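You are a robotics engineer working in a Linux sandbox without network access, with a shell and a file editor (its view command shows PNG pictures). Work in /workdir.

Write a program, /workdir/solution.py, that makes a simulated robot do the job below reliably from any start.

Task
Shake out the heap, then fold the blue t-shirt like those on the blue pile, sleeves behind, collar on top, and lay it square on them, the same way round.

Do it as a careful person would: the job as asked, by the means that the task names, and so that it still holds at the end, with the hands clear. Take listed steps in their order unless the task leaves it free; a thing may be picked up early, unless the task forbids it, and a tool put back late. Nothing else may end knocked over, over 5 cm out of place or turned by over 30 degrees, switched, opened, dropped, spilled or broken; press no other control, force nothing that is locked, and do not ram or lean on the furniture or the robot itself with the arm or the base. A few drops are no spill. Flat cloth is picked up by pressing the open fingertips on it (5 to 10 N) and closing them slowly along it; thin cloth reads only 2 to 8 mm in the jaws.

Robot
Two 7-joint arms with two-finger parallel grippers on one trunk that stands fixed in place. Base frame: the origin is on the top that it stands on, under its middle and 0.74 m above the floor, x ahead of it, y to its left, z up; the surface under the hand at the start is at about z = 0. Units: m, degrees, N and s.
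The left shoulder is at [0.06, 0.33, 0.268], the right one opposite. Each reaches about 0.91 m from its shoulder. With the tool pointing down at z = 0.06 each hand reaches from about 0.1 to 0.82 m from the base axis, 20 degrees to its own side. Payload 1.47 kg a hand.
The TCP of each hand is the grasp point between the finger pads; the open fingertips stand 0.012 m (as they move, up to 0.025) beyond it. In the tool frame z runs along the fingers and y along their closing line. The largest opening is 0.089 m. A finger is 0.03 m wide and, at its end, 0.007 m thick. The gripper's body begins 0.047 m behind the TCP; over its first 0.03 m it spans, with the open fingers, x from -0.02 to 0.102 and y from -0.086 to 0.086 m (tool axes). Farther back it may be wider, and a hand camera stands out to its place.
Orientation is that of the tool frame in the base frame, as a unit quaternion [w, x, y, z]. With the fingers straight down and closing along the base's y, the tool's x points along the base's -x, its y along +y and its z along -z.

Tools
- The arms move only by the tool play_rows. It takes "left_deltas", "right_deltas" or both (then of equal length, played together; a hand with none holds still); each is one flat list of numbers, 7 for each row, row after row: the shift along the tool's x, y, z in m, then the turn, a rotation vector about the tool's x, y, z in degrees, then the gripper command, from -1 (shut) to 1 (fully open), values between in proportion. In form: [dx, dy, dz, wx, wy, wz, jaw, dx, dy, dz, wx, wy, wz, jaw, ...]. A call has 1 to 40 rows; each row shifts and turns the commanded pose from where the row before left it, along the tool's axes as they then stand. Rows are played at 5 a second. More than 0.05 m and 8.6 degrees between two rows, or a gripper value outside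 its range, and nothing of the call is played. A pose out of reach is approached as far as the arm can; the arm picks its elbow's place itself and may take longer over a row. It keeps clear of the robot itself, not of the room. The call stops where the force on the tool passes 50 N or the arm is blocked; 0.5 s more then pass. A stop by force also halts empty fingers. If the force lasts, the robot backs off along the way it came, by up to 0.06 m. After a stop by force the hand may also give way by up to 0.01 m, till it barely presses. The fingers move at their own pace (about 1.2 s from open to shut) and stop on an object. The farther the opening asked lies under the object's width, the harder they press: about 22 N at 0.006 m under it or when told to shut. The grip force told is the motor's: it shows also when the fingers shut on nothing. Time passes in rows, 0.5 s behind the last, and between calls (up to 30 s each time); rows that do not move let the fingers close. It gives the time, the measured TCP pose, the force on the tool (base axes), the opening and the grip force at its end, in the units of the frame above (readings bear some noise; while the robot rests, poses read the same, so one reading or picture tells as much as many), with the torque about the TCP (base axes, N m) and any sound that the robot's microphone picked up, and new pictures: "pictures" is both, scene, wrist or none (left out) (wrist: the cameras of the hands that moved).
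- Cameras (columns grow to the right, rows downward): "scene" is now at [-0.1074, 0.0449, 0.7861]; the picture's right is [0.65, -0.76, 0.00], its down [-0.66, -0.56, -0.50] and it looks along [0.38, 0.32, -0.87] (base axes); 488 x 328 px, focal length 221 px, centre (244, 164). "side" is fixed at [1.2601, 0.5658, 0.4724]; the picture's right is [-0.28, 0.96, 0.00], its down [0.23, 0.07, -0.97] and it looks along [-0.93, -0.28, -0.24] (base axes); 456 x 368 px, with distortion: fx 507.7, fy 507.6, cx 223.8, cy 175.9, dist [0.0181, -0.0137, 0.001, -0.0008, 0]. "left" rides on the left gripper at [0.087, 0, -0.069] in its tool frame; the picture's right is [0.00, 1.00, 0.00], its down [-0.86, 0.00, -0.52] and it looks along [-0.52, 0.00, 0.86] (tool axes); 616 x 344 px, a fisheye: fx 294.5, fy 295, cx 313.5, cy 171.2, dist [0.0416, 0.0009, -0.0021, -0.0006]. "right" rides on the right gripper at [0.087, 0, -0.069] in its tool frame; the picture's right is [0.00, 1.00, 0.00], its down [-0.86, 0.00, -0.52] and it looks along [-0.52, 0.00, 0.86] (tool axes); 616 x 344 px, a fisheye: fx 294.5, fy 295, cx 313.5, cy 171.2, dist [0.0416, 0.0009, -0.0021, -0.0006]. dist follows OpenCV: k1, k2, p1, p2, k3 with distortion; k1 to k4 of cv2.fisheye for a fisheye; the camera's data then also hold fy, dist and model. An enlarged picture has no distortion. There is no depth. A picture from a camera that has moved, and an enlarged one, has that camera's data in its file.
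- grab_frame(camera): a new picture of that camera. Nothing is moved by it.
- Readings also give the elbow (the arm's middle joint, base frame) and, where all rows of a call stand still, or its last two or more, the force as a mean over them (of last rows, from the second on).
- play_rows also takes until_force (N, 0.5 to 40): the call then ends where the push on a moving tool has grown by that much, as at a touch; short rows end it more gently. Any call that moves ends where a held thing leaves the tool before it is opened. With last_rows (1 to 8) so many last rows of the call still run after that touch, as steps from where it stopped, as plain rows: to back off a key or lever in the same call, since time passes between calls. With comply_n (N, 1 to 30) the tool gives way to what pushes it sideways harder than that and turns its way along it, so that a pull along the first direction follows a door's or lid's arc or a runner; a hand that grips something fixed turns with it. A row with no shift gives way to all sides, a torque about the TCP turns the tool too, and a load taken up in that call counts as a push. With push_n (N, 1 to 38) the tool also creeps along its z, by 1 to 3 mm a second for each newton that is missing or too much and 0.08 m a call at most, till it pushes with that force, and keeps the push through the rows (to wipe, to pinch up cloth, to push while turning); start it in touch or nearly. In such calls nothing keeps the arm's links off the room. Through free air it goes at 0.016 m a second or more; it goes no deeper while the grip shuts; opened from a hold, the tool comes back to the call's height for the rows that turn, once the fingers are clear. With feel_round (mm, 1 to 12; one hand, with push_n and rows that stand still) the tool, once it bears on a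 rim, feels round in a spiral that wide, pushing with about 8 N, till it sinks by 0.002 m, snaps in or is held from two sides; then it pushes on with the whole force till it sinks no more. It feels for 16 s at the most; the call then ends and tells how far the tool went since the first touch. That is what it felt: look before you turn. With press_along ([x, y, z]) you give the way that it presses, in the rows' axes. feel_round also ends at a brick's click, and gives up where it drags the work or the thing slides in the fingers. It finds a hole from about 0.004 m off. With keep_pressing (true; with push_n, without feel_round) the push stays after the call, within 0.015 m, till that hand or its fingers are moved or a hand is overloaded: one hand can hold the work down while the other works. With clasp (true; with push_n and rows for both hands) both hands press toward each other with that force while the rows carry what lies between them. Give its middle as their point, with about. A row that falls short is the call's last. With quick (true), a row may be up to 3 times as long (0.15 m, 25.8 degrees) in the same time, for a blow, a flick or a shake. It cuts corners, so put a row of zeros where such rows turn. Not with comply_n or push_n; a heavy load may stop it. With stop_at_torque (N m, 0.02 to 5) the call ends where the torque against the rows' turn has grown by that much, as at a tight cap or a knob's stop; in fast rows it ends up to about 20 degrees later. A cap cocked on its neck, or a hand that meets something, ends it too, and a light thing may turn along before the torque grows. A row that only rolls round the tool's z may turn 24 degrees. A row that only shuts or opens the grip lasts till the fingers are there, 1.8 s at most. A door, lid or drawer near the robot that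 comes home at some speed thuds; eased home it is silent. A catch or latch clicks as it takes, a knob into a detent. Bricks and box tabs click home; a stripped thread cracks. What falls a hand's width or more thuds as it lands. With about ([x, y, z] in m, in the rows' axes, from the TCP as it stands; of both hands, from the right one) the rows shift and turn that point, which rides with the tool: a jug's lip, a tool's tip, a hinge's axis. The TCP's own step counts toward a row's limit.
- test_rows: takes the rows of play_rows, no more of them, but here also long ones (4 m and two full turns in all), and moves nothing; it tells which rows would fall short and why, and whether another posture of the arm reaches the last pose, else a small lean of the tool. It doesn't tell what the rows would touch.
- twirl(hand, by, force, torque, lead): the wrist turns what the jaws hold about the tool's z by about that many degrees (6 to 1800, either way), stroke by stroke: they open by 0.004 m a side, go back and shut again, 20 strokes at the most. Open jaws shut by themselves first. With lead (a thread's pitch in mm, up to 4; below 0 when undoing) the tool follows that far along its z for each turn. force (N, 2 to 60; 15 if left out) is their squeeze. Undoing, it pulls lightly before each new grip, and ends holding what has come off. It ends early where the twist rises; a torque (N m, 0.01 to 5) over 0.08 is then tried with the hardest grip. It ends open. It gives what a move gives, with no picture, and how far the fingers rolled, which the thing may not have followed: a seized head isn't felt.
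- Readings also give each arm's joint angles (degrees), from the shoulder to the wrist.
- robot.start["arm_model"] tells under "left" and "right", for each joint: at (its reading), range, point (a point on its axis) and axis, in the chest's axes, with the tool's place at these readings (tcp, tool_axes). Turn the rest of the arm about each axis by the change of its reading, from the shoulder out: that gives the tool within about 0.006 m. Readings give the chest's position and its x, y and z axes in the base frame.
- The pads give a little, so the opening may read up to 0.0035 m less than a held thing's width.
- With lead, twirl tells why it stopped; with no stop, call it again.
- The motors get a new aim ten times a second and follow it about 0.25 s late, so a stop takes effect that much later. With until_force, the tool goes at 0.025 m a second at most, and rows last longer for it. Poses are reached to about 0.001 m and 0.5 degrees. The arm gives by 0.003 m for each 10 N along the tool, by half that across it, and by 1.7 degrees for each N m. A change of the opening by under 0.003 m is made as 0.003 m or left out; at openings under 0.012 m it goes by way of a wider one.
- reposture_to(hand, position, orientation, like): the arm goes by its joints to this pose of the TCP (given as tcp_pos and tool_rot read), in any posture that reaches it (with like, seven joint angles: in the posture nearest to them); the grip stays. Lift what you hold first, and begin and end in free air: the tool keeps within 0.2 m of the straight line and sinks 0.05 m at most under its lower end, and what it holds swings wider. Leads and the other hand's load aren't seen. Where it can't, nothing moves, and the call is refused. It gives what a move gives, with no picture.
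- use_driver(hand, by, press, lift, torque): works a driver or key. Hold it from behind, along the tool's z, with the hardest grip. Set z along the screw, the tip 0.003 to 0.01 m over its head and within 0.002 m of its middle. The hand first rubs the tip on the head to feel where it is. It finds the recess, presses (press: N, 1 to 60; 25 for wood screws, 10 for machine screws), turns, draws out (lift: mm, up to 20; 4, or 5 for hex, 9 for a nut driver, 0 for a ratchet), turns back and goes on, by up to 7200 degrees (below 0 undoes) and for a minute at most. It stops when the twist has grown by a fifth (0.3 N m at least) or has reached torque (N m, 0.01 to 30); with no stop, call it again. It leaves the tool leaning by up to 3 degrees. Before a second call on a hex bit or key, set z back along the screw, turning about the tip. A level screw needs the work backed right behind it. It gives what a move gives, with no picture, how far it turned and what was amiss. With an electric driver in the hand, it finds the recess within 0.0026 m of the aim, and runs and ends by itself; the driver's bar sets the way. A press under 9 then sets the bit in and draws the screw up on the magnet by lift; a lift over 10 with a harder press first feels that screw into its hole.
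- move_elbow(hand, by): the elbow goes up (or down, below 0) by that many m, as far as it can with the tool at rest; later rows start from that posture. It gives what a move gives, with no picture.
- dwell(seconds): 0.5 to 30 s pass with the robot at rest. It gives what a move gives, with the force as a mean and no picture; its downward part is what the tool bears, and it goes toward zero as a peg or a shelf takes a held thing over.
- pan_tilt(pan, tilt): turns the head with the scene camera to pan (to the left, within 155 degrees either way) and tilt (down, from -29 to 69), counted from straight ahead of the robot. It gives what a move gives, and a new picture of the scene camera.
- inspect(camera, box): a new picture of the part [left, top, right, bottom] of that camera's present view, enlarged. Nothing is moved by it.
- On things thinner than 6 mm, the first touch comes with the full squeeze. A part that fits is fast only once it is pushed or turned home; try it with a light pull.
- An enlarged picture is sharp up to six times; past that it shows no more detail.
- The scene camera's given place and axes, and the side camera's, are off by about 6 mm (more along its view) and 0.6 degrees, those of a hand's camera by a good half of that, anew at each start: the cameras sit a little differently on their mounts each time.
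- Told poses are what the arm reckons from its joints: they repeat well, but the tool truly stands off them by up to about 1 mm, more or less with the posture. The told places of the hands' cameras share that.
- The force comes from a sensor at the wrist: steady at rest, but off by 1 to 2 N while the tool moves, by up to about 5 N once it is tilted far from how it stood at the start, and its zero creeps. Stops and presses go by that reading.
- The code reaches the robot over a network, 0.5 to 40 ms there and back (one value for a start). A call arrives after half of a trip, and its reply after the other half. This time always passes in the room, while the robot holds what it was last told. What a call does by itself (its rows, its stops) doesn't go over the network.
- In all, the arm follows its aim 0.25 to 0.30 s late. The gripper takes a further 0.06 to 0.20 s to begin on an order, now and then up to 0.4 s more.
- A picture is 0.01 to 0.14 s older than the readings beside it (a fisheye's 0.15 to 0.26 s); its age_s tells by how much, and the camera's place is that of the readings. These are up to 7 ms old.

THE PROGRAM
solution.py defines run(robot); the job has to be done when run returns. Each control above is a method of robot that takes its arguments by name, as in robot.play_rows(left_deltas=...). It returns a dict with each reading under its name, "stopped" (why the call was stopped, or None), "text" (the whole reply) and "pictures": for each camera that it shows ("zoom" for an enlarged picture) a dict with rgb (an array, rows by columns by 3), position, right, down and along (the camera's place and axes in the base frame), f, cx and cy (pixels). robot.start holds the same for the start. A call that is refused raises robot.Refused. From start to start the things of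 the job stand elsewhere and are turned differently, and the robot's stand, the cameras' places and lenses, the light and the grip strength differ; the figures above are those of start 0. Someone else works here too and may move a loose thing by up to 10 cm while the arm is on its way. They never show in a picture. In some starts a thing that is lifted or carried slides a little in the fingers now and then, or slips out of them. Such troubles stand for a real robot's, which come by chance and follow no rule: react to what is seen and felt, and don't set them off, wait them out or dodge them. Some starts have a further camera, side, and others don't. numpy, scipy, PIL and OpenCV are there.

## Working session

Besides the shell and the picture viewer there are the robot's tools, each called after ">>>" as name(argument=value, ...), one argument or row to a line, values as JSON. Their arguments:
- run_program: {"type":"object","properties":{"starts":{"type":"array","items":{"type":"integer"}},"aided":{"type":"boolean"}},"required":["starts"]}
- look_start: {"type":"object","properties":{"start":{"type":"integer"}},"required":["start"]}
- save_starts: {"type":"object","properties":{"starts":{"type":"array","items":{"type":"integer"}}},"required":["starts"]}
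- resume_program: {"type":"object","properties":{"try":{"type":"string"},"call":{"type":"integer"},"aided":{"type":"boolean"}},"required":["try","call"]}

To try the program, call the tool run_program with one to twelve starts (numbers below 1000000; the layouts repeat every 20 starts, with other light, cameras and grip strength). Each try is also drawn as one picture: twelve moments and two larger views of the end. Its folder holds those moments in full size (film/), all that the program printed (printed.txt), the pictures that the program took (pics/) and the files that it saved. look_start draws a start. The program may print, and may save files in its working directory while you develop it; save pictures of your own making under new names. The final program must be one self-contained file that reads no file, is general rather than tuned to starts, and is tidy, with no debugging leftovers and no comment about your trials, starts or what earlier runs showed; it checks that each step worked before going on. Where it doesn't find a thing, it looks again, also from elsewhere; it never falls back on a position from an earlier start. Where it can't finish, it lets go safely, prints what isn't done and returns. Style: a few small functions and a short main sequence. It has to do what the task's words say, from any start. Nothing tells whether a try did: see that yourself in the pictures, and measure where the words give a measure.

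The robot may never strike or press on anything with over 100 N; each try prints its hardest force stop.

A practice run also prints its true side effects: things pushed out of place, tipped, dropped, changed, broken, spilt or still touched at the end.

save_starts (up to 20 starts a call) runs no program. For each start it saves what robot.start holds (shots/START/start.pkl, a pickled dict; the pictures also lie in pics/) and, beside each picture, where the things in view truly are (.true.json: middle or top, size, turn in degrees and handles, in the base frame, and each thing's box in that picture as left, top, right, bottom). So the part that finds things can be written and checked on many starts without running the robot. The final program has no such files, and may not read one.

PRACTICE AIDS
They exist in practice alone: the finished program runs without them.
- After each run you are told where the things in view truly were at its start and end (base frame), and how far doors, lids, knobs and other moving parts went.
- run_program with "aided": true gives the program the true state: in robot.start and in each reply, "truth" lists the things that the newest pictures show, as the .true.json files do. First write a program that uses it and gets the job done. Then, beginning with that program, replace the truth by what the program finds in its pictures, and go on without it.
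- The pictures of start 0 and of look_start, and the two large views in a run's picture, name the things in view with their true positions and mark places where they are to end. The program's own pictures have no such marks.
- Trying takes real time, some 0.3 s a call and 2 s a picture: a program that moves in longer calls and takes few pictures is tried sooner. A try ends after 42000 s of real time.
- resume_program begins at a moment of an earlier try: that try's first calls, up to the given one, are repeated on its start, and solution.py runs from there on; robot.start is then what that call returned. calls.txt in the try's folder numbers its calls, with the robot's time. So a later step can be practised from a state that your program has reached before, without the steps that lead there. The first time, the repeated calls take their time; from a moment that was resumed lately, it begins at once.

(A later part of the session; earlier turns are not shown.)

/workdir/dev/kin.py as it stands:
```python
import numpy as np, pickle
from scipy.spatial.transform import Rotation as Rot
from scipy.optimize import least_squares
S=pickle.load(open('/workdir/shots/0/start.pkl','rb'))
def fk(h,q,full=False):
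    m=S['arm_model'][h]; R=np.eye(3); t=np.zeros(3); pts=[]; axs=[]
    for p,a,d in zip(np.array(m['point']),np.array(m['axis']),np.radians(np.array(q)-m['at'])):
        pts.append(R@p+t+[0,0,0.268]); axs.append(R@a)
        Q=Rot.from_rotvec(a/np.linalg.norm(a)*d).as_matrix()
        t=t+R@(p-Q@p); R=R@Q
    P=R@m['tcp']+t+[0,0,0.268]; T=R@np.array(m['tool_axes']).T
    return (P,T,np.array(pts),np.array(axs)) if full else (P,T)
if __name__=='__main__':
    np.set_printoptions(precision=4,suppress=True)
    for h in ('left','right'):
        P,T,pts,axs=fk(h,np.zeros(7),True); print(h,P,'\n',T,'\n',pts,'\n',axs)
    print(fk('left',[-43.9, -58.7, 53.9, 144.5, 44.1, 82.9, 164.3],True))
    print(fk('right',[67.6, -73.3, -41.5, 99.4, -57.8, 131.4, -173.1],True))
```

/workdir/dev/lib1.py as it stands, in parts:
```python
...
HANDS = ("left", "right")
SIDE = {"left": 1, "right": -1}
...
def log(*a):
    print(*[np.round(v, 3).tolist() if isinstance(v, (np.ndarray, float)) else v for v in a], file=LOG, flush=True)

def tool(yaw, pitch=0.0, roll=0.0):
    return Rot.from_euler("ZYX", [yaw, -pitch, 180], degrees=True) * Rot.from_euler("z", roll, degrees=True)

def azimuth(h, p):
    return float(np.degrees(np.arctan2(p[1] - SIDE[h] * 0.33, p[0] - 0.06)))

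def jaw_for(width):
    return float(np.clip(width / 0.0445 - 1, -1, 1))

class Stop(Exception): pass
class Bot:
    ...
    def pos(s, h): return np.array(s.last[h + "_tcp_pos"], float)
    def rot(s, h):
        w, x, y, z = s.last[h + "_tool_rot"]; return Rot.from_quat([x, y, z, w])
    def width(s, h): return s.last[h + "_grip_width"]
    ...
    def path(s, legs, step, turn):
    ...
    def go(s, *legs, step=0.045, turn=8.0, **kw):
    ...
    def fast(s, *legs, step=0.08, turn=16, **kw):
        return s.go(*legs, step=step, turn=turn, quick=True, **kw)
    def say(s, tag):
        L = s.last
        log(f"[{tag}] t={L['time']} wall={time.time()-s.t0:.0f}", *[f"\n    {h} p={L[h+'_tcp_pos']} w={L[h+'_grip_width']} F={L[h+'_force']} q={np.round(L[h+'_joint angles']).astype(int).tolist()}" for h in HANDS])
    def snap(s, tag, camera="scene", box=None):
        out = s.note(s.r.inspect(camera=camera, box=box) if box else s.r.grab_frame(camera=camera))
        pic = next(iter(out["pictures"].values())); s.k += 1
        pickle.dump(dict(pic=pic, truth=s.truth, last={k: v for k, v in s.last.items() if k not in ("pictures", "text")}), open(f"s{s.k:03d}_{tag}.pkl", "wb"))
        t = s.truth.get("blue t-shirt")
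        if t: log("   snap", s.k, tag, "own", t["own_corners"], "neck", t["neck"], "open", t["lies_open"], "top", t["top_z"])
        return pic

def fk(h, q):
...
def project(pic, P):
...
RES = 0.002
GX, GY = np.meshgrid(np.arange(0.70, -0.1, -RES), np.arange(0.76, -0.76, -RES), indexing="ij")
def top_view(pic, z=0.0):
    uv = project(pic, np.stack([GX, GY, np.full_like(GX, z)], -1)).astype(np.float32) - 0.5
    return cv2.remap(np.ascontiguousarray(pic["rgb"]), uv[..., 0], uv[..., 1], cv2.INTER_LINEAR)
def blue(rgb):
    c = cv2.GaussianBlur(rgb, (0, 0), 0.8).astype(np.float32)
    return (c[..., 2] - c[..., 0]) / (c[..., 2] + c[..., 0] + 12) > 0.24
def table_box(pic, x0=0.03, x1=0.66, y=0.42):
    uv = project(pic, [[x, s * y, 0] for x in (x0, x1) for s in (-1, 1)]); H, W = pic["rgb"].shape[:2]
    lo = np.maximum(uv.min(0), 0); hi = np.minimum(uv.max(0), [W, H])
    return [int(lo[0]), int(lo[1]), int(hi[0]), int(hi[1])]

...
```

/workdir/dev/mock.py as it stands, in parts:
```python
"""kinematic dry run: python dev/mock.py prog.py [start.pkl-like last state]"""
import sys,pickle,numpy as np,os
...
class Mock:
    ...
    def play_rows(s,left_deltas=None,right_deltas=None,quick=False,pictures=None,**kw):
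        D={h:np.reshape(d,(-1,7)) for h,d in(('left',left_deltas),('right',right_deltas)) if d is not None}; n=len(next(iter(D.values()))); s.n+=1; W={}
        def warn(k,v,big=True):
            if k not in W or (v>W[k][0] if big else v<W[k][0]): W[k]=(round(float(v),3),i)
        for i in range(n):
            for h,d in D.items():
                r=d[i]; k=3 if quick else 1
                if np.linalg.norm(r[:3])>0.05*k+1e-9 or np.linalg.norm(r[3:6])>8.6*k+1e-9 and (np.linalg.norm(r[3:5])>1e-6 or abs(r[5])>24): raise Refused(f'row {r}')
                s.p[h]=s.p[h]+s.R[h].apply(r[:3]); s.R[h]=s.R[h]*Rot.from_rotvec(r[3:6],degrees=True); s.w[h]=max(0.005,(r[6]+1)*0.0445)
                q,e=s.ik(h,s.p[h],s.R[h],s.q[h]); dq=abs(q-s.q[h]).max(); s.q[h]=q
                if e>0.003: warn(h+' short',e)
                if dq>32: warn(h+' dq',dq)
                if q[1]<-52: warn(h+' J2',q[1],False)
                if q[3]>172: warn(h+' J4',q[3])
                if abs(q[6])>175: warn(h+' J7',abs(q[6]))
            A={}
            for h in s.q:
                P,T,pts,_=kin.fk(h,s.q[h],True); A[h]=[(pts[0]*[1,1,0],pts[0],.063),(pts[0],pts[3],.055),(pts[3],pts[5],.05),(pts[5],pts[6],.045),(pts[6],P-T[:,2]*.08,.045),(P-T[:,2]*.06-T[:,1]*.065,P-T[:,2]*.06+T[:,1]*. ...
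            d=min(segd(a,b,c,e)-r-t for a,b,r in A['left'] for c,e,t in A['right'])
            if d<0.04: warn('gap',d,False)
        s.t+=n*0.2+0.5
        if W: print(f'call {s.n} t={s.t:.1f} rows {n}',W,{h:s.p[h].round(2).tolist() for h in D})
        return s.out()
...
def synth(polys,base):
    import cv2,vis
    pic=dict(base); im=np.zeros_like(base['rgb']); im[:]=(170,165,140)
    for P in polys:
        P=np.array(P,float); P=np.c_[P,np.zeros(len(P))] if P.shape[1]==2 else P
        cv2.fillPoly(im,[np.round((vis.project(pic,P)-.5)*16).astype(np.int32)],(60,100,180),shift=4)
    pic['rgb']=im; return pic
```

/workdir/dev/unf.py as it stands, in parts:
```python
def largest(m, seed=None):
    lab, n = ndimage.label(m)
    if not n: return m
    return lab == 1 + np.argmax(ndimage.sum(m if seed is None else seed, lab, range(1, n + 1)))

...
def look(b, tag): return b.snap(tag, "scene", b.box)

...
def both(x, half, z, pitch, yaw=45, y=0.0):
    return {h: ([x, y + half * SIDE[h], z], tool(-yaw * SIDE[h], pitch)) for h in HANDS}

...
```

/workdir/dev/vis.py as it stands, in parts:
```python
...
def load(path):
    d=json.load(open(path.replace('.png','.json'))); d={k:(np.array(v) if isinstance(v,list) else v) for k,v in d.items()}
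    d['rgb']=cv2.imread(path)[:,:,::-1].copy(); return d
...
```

```bash
cd /workdir
cat > dev/half.py <<'E'
TIP = 0.0245
def wrist_reach(h, p, R):
    z = R.apply([0, 0, 1]); d = p - 0.2467 * z - [0.06, 0.33 * SIDE[h], 0.268]; a = d @ z
    return np.hypot(a, np.linalg.norm(d - a * z) - 0.076)

def tilt(angle, way):
    return Rot.from_rotvec(np.radians(angle) * np.array([np.sin(np.radians(way)), -np.cos(np.radians(way)), 0]))

def at(h, p, yaw, lean=0.0, way=0.0, width=None):
    p = np.array(p, float)
    for extra in range(0, 76, 2):
        R = tilt(extra, azimuth(h, p)) * tilt(lean, way) * tool(yaw); q = p - TIP * R.apply([0, 0, 1])
        if wrist_reach(h, q, R) < 0.625: break
    return (q, R, None if width is None else jaw_for(width))

def tip(b, h): return b.pos(h) + TIP * b.rot(h).apply([0, 0, 1])

class Frame:
    def __init__(s, origin, yaw):
        s.o = np.array([*origin, 0.0]); s.yaw = yaw; s.R = Rot.from_euler("z", yaw, degrees=True).as_matrix()
    def world(s, u, v, z): return s.o + np.stack(np.broadcast_arrays(u, v, z), -1) @ s.R.T
    def local(s, p): return (p - s.o) @ s.R
U, V = np.meshgrid(np.arange(0.46, -0.1, -RES), np.arange(0.36, -0.56, -RES), indexing="ij")
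def view(pic, F, z=0.004):
    uv = project(pic, F.world(U, V, z)).astype(np.float32) - 0.5
    return cv2.remap(np.ascontiguousarray(pic["rgb"]), uv[..., 0], uv[..., 1], cv2.INTER_LINEAR)
def beside(pic, F):
    return ndimage.binary_fill_holes(largest(ndimage.binary_opening(blue(view(pic, F)) & (V < -0.012))))

def nip(b, spots, width=0.04, above=0.09):
    for attempt in range(2):
        over = lambda dz: {h: at(h, np.add(p, [0, 0, dz]), yaw, width=width) for h, (p, yaw) in spots.items()}
        b.fast(over(above), dict(over(0.035), step=0.04), dict(over(0.008), step=0.02))
        for k in range(3):
            try:
                b.go(over(0), {h: (None, None, -1) for h in spots}); break
            except Stop as e:
                if "left the tool" not in str(e): raise
        b.say("nipped")
        spots = {h: s for h, s in spots.items() if b.width(h) < 0.001}; width += 0.02; above = 0.04
        if not spots: return
        b.go({h: (b.pos(h) + [0, 0, 0.03],) for h in spots})
    raise Stop("nothing in the jaws")

def let_go(b, hands, width=0.045, rise=0.12):
    b.go({h: (None, None, jaw_for(width)) for h in hands})
    b.fast(dict({h: (b.pos(h) - 0.04 * b.rot(h).apply([0, 0, 1]),) for h in hands}, step=0.02), {h: (b.pos(h) + [0, 0, rise],) for h in hands})

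def aside(b, hands=HANDS, wide=False):
    b.fast({h: ([0.15, 0.68, 0.33], tool(45)) if h == "left" and wide else ([0.42, 0.45 * SIDE[h], 0.33], tool(-30 * SIDE[h])) for h in hands}, step=0.1, turn=20)

def points(m): return np.c_[GX[m], GY[m]]
def cloth(pic, y_max=0.335, z=0.004):
    m = blue(top_view(pic, z)) & (GX < 0.63) & (GY < y_max) & (GY > -0.5)
    return ndimage.binary_fill_holes(largest(ndimage.binary_opening(m, iterations=1)))

def lay_body(b, depth):
    half = (b.pos("left") - b.pos("right"))[1] / 2; P = lambda x, z, n=1, pitch=0: dict(both(x, half, z, pitch), n=n)
    b.fast(P(0.43, depth + 0.07, 6, 15), P(0.43, depth + 0.07, 2, 15), P(0.27, depth + 0.06, 3), P(0.27, depth + 0.01), P(0.29, depth - 0.06), P(0.44, depth - 0.23, 4), P(0.585, 0.08, 4), P(0.58, 0.05))
    look(b, "bodylaid"); let_go(b, HANDS, 0.06); aside(b)

def take_sides(b, below=0.28):
    P = points(cloth(look(b, "body"))); c = {h: P[np.argmax(P @ [-1, 0.6 * SIDE[h]])] for h in HANDS}
    u = c["left"] - c["right"]; span = np.linalg.norm(u); u /= span; n = np.array([u[1], -u[0]]); a = np.degrees(np.arctan2(n[1], n[0])); log("hem", c["left"], c["right"], span)
    spots = {}
    for h in HANDS:
        D = P - c[h]; side = (D[abs(D @ n - below + 0.05) < 0.01] @ u * SIDE[h]).max()
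        spots[h] = ([*(c[h] + below * n + (side - 0.014) * u * SIDE[h]), 0], a - 90 * SIDE[h])
    nip(b, spots)
    return np.linalg.norm(tip(b, "left") - tip(b, "right")) / 2

def collar(m):
    near = np.where(m.any(0), np.where(m, U, 9).min(0), np.nan); k = int(0.07 / RES)
    notch = np.minimum(near - np.roll(near, k), near - np.roll(near, -k)); notch[~(notch < 0.06)] = -1
    c = np.argmax(notch - 0.5 * np.nan_to_num(near, nan=9)); tips = []
    for j in (c - k, c + k):
        w = np.arange(j - 12, j + 13); w = w[near[w] <= np.nanmin(near[w]) + 0.0021]; tips.append([near[w].min(), V[0, w].mean()])
    return np.array(tips)

V0 = -0.123
def land(b, F, half):
    def P(u, v, z, n=1): return dict({h: at(h, F.world(u, v + half * SIDE[h], z + (max(0, 0.047 - z) if h == "left" else 0)), F.yaw - 90 * SIDE[h]) for h in HANDS}, n=n)
    b.fast({h: (b.pos(h) + [0, 0, 0.1],) for h in HANDS}, P(0.25, -0.3, 0.46), step=0.06)
    b.fast(P(0.25, -0.3, 0.40), P(0.25, -0.3, 0.50), P(0.25, -0.3, 0.40), P(0.25, -0.3, 0.50), P(0.25, -0.3, 0.46, 3), step=0.12); b.snap("doubled"); b.say("doubled")
    du = dv = 0.0
    for attempt in range(2):
        b.fast(P(0.12, V0 + dv, 0.45, 6), P(0.02 + du, V0 + dv, 0.42, 5), P(0.02 + du, V0 + dv, 0.41, 2), P(0.03 + du, V0 + dv, 0.35, 2), P(0.20, V0, 0.21, 5), P(0.32, V0, 0.08, 4), P(0.35, V0, 0.03, 2))
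        c = collar(beside(look(b, "landed"), F)); log("collar", c); eu, ev = c.mean(0) - [0.005, V0]
        if abs(ev) < 0.015 and abs(eu) < 0.02 or attempt == 1 or abs(ev) > 0.07: break
        du -= eu; dv -= ev; b.fast(P(0.22, V0, 0.45, 7))
    b.go(P(0.355, V0, 0.008)); let_go(b, HANDS); aside(b, wide=True)

def carry_over(b, F, h, v_end, z_end, rise, du=0.0, lean=35, n=8):
    u, v, z = F.local(tip(b, h)); legs = []
    for a in np.linspace(0, np.pi, n + 1)[1:]:
        t = (1 - np.cos(a)) / 2
        legs.append({h: at(h, F.world(u + du * t, v + (v_end - v) * t, z + (z_end - z) * t + rise * np.sin(a)), F.yaw, lean * a / np.pi, F.yaw - 90)})
    b.go(*legs)

def fold_side(b, F):
    for k in range(3):
        m = beside(look(b, "side"), F)
        if k == 0: c = collar(m); line = c[:, 1].mean() - 0.140; log("collar", c)
        right = np.where(m.any(1), np.where(m, V, 9).min(1), 9); us = U[:, 0]
        far = us[m[:, abs(V[0] - V0) < 0.05].any(1)].max(); ok = (us > 0.05) & (us < far - 0.035)
        i = np.argmin(abs(us - 0.21)) if k == 0 else np.argmin(np.where(ok, right, 9)); log("edge", far, line, right[ok][::10], us[i])
        if right[i] > line - 0.02: break
        nip(b, {"left": (F.world(us[i], right[i] + 0.012, 0), F.yaw)}); r = line - right[i] - 0.012
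        carry_over(b, F, "left", line + r, 0.022, 0.55 * r); let_go(b, ["left"], 0.04); aside(b, ["left"], True)
    return m

def turn_over(b, F, m):
    us = U[:, 0]; right = np.where(m, V, 9).min(1)[abs(us - 0.2) < 0.015].mean()
    nip(b, {"left": (F.world(0.2, right + 0.012, 0), F.yaw)}, 0.045)
    carry_over(b, F, "left", 0.265, 0.062, 0.12, n=16); look(b, "turning"); let_go(b, ["left"], 0.04); aside(b, ["left"], True)
E
cat > dev/e9.py <<'E'
def run(robot):
    b = Bot(robot); b.box = table_box(b.snap("first"), x0=0.08, x1=0.66, y=0.62)
    try: main(b, robot)
    except (Stop, robot.Refused) as e: log("ABORT", e); b.say("abort")

def pile_frame(b):
    t = b.truth["folded blue t-shirt"]; F = Frame(t["centre"][:2], t["yaw"] - 90); log("pile", t)
    return Frame(F.world(-0.186, -0.143, 0)[:2], F.yaw)

def main(b, robot):
    lay_body(b, 0.445); half = take_sides(b); F = pile_frame(b)
    land(b, F, half); m = fold_side(b, F); turn_over(b, F, m)
    look(b, "end"); b.fast({"left": ([0.30, 0.52, 0.33], tool(0, 25))}); b.snap("above", "left"); b.say("end")
E
cat dev/lib1.py dev/unf.py dev/half.py dev/e9.py > solution.py
cat > dev/t9.py <<'E'
import sys,pickle,os,glob,numpy as np
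sys.path.insert(0,'/workdir/dev'); import mock
os.chdir('/tmp')
L=lambda k:pickle.load(open(glob.glob(f'/workdir/runs/011_start0/s{k:03d}*')[0],'rb'))
G={}; exec(open('/workdir/solution.py').read(),G); base=L(1)['pic']
for cx,cy,yaw in ((0.365,0.52,0),(0.351,0.483,7),(0.385,0.543,-3),(0.351,0.543,7)):
    print('pile',cx,cy,yaw); F=G['Frame']((cx,cy),yaw); F=G['Frame'](F.world(-0.186,-0.143,0)[:2],yaw); G['pile_frame']=lambda b:F; n=[0]
    def shirt(right):
        h=[(0.024,0),(0.018,0.04),(0,0.072),(0.07,0.2),(0.19,0.33),(0.27,0.27),(0.26,0.232),(0.37,0.232)]
        P=[(u,v) for u,v in h]+[(u,-min(v,right(u))) for u,v in h[::-1]]
        return [[F.world(u+0.005,v-0.123,0) for u,v in P]]
    def pics(m):
        tag=sys._getframe(3).f_locals.get('tag')
        if tag=='body': return mock.synth([[(0.18,0.23),(0.18,-0.23),(0.58,-0.23),(0.58,0.23)]],base)
        if tag=='side': n[0]+=1
        return mock.synth(shirt(lambda u:[9,9,0.14 if u<0.3 else 0.22,0.14][min(n[0],3)]),base)
    m=mock.Mock(L(1)['last'],pics); G['run'](m); print('end',m.t)
print(''.join(l for l in open('log.txt') if 'ABORT' in l))
E
python dev/t9.py
```

```text
pile 0.365 0.52 0
call 1 t=59.8 rows 22 {'left dq': (39.005, 0)} {'left': [0.58, 0.3, 0.05], 'right': [0.58, -0.3, 0.05]}
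call 14 t=83.5 rows 14 {'left J2': (-61.02, 3)} {'left': [0.39, -0.05, 0.03]}
call 26 t=104.3 rows 12 {'left J2': (-55.055, 3)} {'left': [0.38, 0.13, 0.03]}
end 114.50000000000003
pile 0.351 0.483 7
call 1 t=59.8 rows 22 {'left dq': (39.005, 0)} {'left': [0.58, 0.3, 0.05], 'right': [0.58, -0.3, 0.05]}
call 9 t=75.8 rows 26 {'left J2': (-59.003, 14)} {'left': [0.52, 0.45, 0.07], 'right': [0.57, 0.02, 0.05]}
call 14 t=83.7 rows 15 {'left J2': (-56.724, 3)} {'left': [0.44, -0.08, 0.03]}
call 26 t=104.9 rows 13 {'left J2': (-52.842, 3)} {'left': [0.41, 0.09, 0.03]}
end 115.10000000000002
pile 0.385 0.543 -3
call 1 t=59.8 rows 22 {'left dq': (39.005, 0)} {'left': [0.58, 0.3, 0.05], 'right': [0.58, -0.3, 0.05]}
call 14 t=83.5 rows 14 {'left J2': (-61.468, 3)} {'left': [0.38, -0.03, 0.03]}
call 26 t=104.3 rows 12 {'left J2': (-54.013, 3)} {'left': [0.38, 0.15, 0.03]}
end 114.50000000000003
pile 0.351 0.543 7
call 1 t=59.8 rows 22 {'left dq': (39.005, 0)} {'left': [0.58, 0.3, 0.05], 'right': [0.58, -0.3, 0.05]}
call 14 t=83.5 rows 14 {'left J2': (-54.502, 3)} {'left': [0.44, -0.02, 0.03]}
end 114.50000000000003
```

```bash
cd /workdir && python - <<'E'
s=open('dev/half.py').read()
s=s.replace('''def nip(b, spots''','''def travel(b, goals):
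    """Legs to the goals that bow round each hand's own shoulder."""
    mid = {}
    for h, (p, R, *jaw) in goals.items():
        axis = np.array([0.06, 0.33 * SIDE[h]]); a, c = b.pos(h), np.array(p, float); m = (a + c) / 2
        m[:2] = axis + (m[:2] - axis) * (np.linalg.norm(a[:2] - axis) + np.linalg.norm(c[:2] - axis)) / 2 / np.linalg.norm(m[:2] - axis)
        mid[h] = (m, b.rot(h) * Rot.from_rotvec((b.rot(h).inv() * R).as_rotvec() / 2), *jaw)
    return dict(mid, step=0.1, turn=20), dict(goals, step=0.08, turn=20)

def nip(b, spots''')
s=s.replace("b.fast(over(above), dict","b.fast(*travel(b, over(above)), dict")
s=s.replace('''b.fast({h: ([0.15, 0.68, 0.33], tool(45)) if h == "left" and wide else ([0.42, 0.45 * SIDE[h], 0.33], tool(-30 * SIDE[h])) for h in hands}, step=0.1, turn=20)''','''b.fast(*travel(b, {h: ([0.15, 0.68, 0.33], tool(45)) if h == "left" and wide else ([0.42, 0.45 * SIDE[h], 0.33], tool(-30 * SIDE[h])) for h in hands}))''')
open('dev/half.py','w').write(s)
s=open('dev/mock.py').read()
s=s.replace("                if q[1]<-52: warn(h+' J2',q[1],False)\n","                ex=kin.fk(h,q,True)[2][3][0]\n                if ex<-0.125: warn(h+' elbow x',ex,False)\n")
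open('dev/mock.py','w').write(s)
E
cat dev/lib1.py dev/unf.py dev/half.py dev/e9.py > solution.py; python dev/t9.py
```

```text
pile 0.365 0.52 0
call 1 t=59.8 rows 22 {'left dq': (39.005, 0)} {'left': [0.58, 0.3, 0.05], 'right': [0.58, -0.3, 0.05]}
end 116.10000000000001
pile 0.351 0.483 7
call 1 t=59.8 rows 22 {'left dq': (39.005, 0)} {'left': [0.58, 0.3, 0.05], 'right': [0.58, -0.3, 0.05]}
call 9 t=75.8 rows 26 {'left elbow x': (-0.131, 14)} {'left': [0.52, 0.45, 0.07], 'right': [0.57, 0.02, 0.05]}
end 116.30000000000001
pile 0.385 0.543 -3
call 1 t=59.8 rows 22 {'left dq': (39.005, 0)} {'left': [0.58, 0.3, 0.05], 'right': [0.58, -0.3, 0.05]}
end 116.10000000000001
pile 0.351 0.543 7
call 1 t=59.8 rows 22 {'left dq': (39.005, 0)} {'left': [0.58, 0.3, 0.05], 'right': [0.58, -0.3, 0.05]}
end 116.30000000000001
```

>>> resume_program(
  try="007_start0",
  call=26,
  aided=true,
)

```text
start 0: the program ran to its end; ended at 106 s after 29 calls; force stops 0; side effects: none; picture: runs/013_start0/film.png
truly, at the start (base frame, m): blue t-shirt middle [0.341, 0.198, 0.044], its own corners (two of the hem, then the upper outer ends) [[0.248, 0.19, 0.004], [0.352, 0.216, 0.002], [0.261, 0.073, 0.012], [0.273, 0.257, 0.001]], the middle of its top edge [0.451, 0.166, 0.005], 12% lying open; folded blue t-shirt middle [0.369, 0.521, 0.029], turned 89.0 degrees; folded blue t-shirt middle [0.364, 0.53, 0.009], turned 87.0 degrees
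truly, at the end (base frame, m): blue t-shirt middle [0.399, 0.436, 0.047], its own corners (two of the hem, then the upper outer ends) [[0.337, 0.373, 0.011], [0.329, 0.454, 0.075], [0.388, 0.368, 0.05], [0.467, 0.509, 0.049]], the middle of its top edge [0.458, 0.378, 0.043], 25% lying open; folded blue t-shirt middle [0.369, 0.521, 0.029], turned 89.0 degrees; green shorts middle [0.395, -0.564, 0.04], its own corners (two of the hem, then the upper outer ends) [[0.338, -0.381, 0.031], [0.323, -0.398, 0.042], [0.243, -0.512, 0.033], [0.243, -0.501, 0.043]], the middle of its top edge [0.235, -0.692, 0.049], 33% lying open; folded blue t-shirt middle [0.364, 0.53, 0.009], turned 87.0 degrees; folded green shorts middle [0.373, -0.549, 0.024], turned 91.0 degrees; folded green shorts middle [0.391, -0.534, 0.008], turned 89.0 degrees; laundry tub middle [0.015, 0.585, 0.03], turned 90.0 degrees
```

```bash
cd /workdir; grep -v "^    \(left\|right\)" runs/013_start0/log.txt | cut -c1-260; ls runs/013_start0; python dev/orth.py 3 640 $(ls runs/013_start0/s*.pkl | grep -v "first\|doubled\|above")
```

```text
   snap 1 first own [[0.433, 0.299, 0.283], [0.449, -0.178, 0.251], [0.413, -0.285, 0.704], [0.429, 0.271, 0.728]] neck [0.408, -0.019, 0.578] open 0.12 top 0.747
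   snap 2 bodylaid own [[0.317, 0.299, 0.012], [0.414, -0.166, 0.002], [0.573, -0.302, 0.024], [0.602, 0.271, 0.022]] neck [0.465, -0.019, 0.006] open 0.51 top 0.059
   snap 3 body own [[0.317, 0.298, 0.012], [0.414, -0.166, 0.002], [0.58, -0.306, 0.015], [0.607, 0.274, 0.006]] neck [0.466, -0.018, 0.006] open 0.52 top 0.036
hem [0.266, 0.26] [0.282, -0.198] 0.458
   short left 0.006 [0.547, 0.248, 0.024] head pan, tilt: [0.1, 49.9]
   short right 0.006 [0.562, -0.199, 0.025] head pan, tilt: [0.1, 49.9]
   slow: rows 2 took 2.6
[nipped] t=69.4 wall=241 
pile {'name': 'folded blue t-shirt', 'centre': [0.364, 0.53, 0.009], 'size': [0.286, 0.372, 0.02], 'yaw': 87.0, 'tilt': 0, 'foot_top_z': [-0.004, 0.022]}
   snap 4 doubled own [[0.388, 0.197, 0.01], [0.338, -0.153, 0.041], [0.406, -0.228, 0.362], [0.391, 0.32, 0.394]] neck [0.369, 0.043, 0.39] open 0.14 top 0.48
[doubled] t=74.0 wall=327 
   snap 5 landed own [[0.34, 0.359, 0.011], [0.179, 0.011, 0.002], [0.45, -0.059, 0.001], [0.462, 0.491, 0.063]] neck [0.438, 0.22, 0.02] open 0.48 top 0.065
collar [[0.03, -0.23], [0.018, -0.377]]
   slow: rows 1 took 2.4
   snap 6 side own [[0.34, 0.359, 0.011], [0.18, 0.01, 0.002], [0.455, -0.063, 0.001], [0.458, 0.491, 0.062]] neck [0.444, 0.22, 0.022] open 0.49 top 0.068
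collar [[0.032, -0.236], [0.02, -0.379]]
edge 0.392 -0.448 [-0.462, -0.47, -0.464, -0.436, -0.376, -0.38, -0.386, -0.392, -0.396, -0.4, -0.404, -0.408, -0.412, -0.416, -0.42, -0.424] 0.21
[nipped] t=94.0 wall=569 
   snap 7 turning own [[0.337, 0.373, 0.011], [0.333, 0.456, 0.073], [0.388, 0.368, 0.05], [0.467, 0.511, 0.048]] neck [0.458, 0.379, 0.043] open 0.25 top 0.109
   snap 8 end own [[0.337, 0.373, 0.011], [0.329, 0.454, 0.075], [0.388, 0.368, 0.05], [0.467, 0.509, 0.049]] neck [0.458, 0.378, 0.043] open 0.25 top 0.108
   snap 9 above own [[0.337, 0.373, 0.011], [0.329, 0.454, 0.075], [0.388, 0.368, 0.05], [0.467, 0.509, 0.049]] neck [0.458, 0.378, 0.043] open 0.25 top 0.108
[end] t=106.1 wall=671 
calls.txt
film
film.png
log.txt
pics
printed.txt
s001_first.pkl
s002_bodylaid.pkl
s003_body.pkl
s004_doubled.pkl
s005_landed.pkl
s006_side.pkl
s007_turning.pkl
s008_end.pkl
s009_above.pkl
solution.py
```

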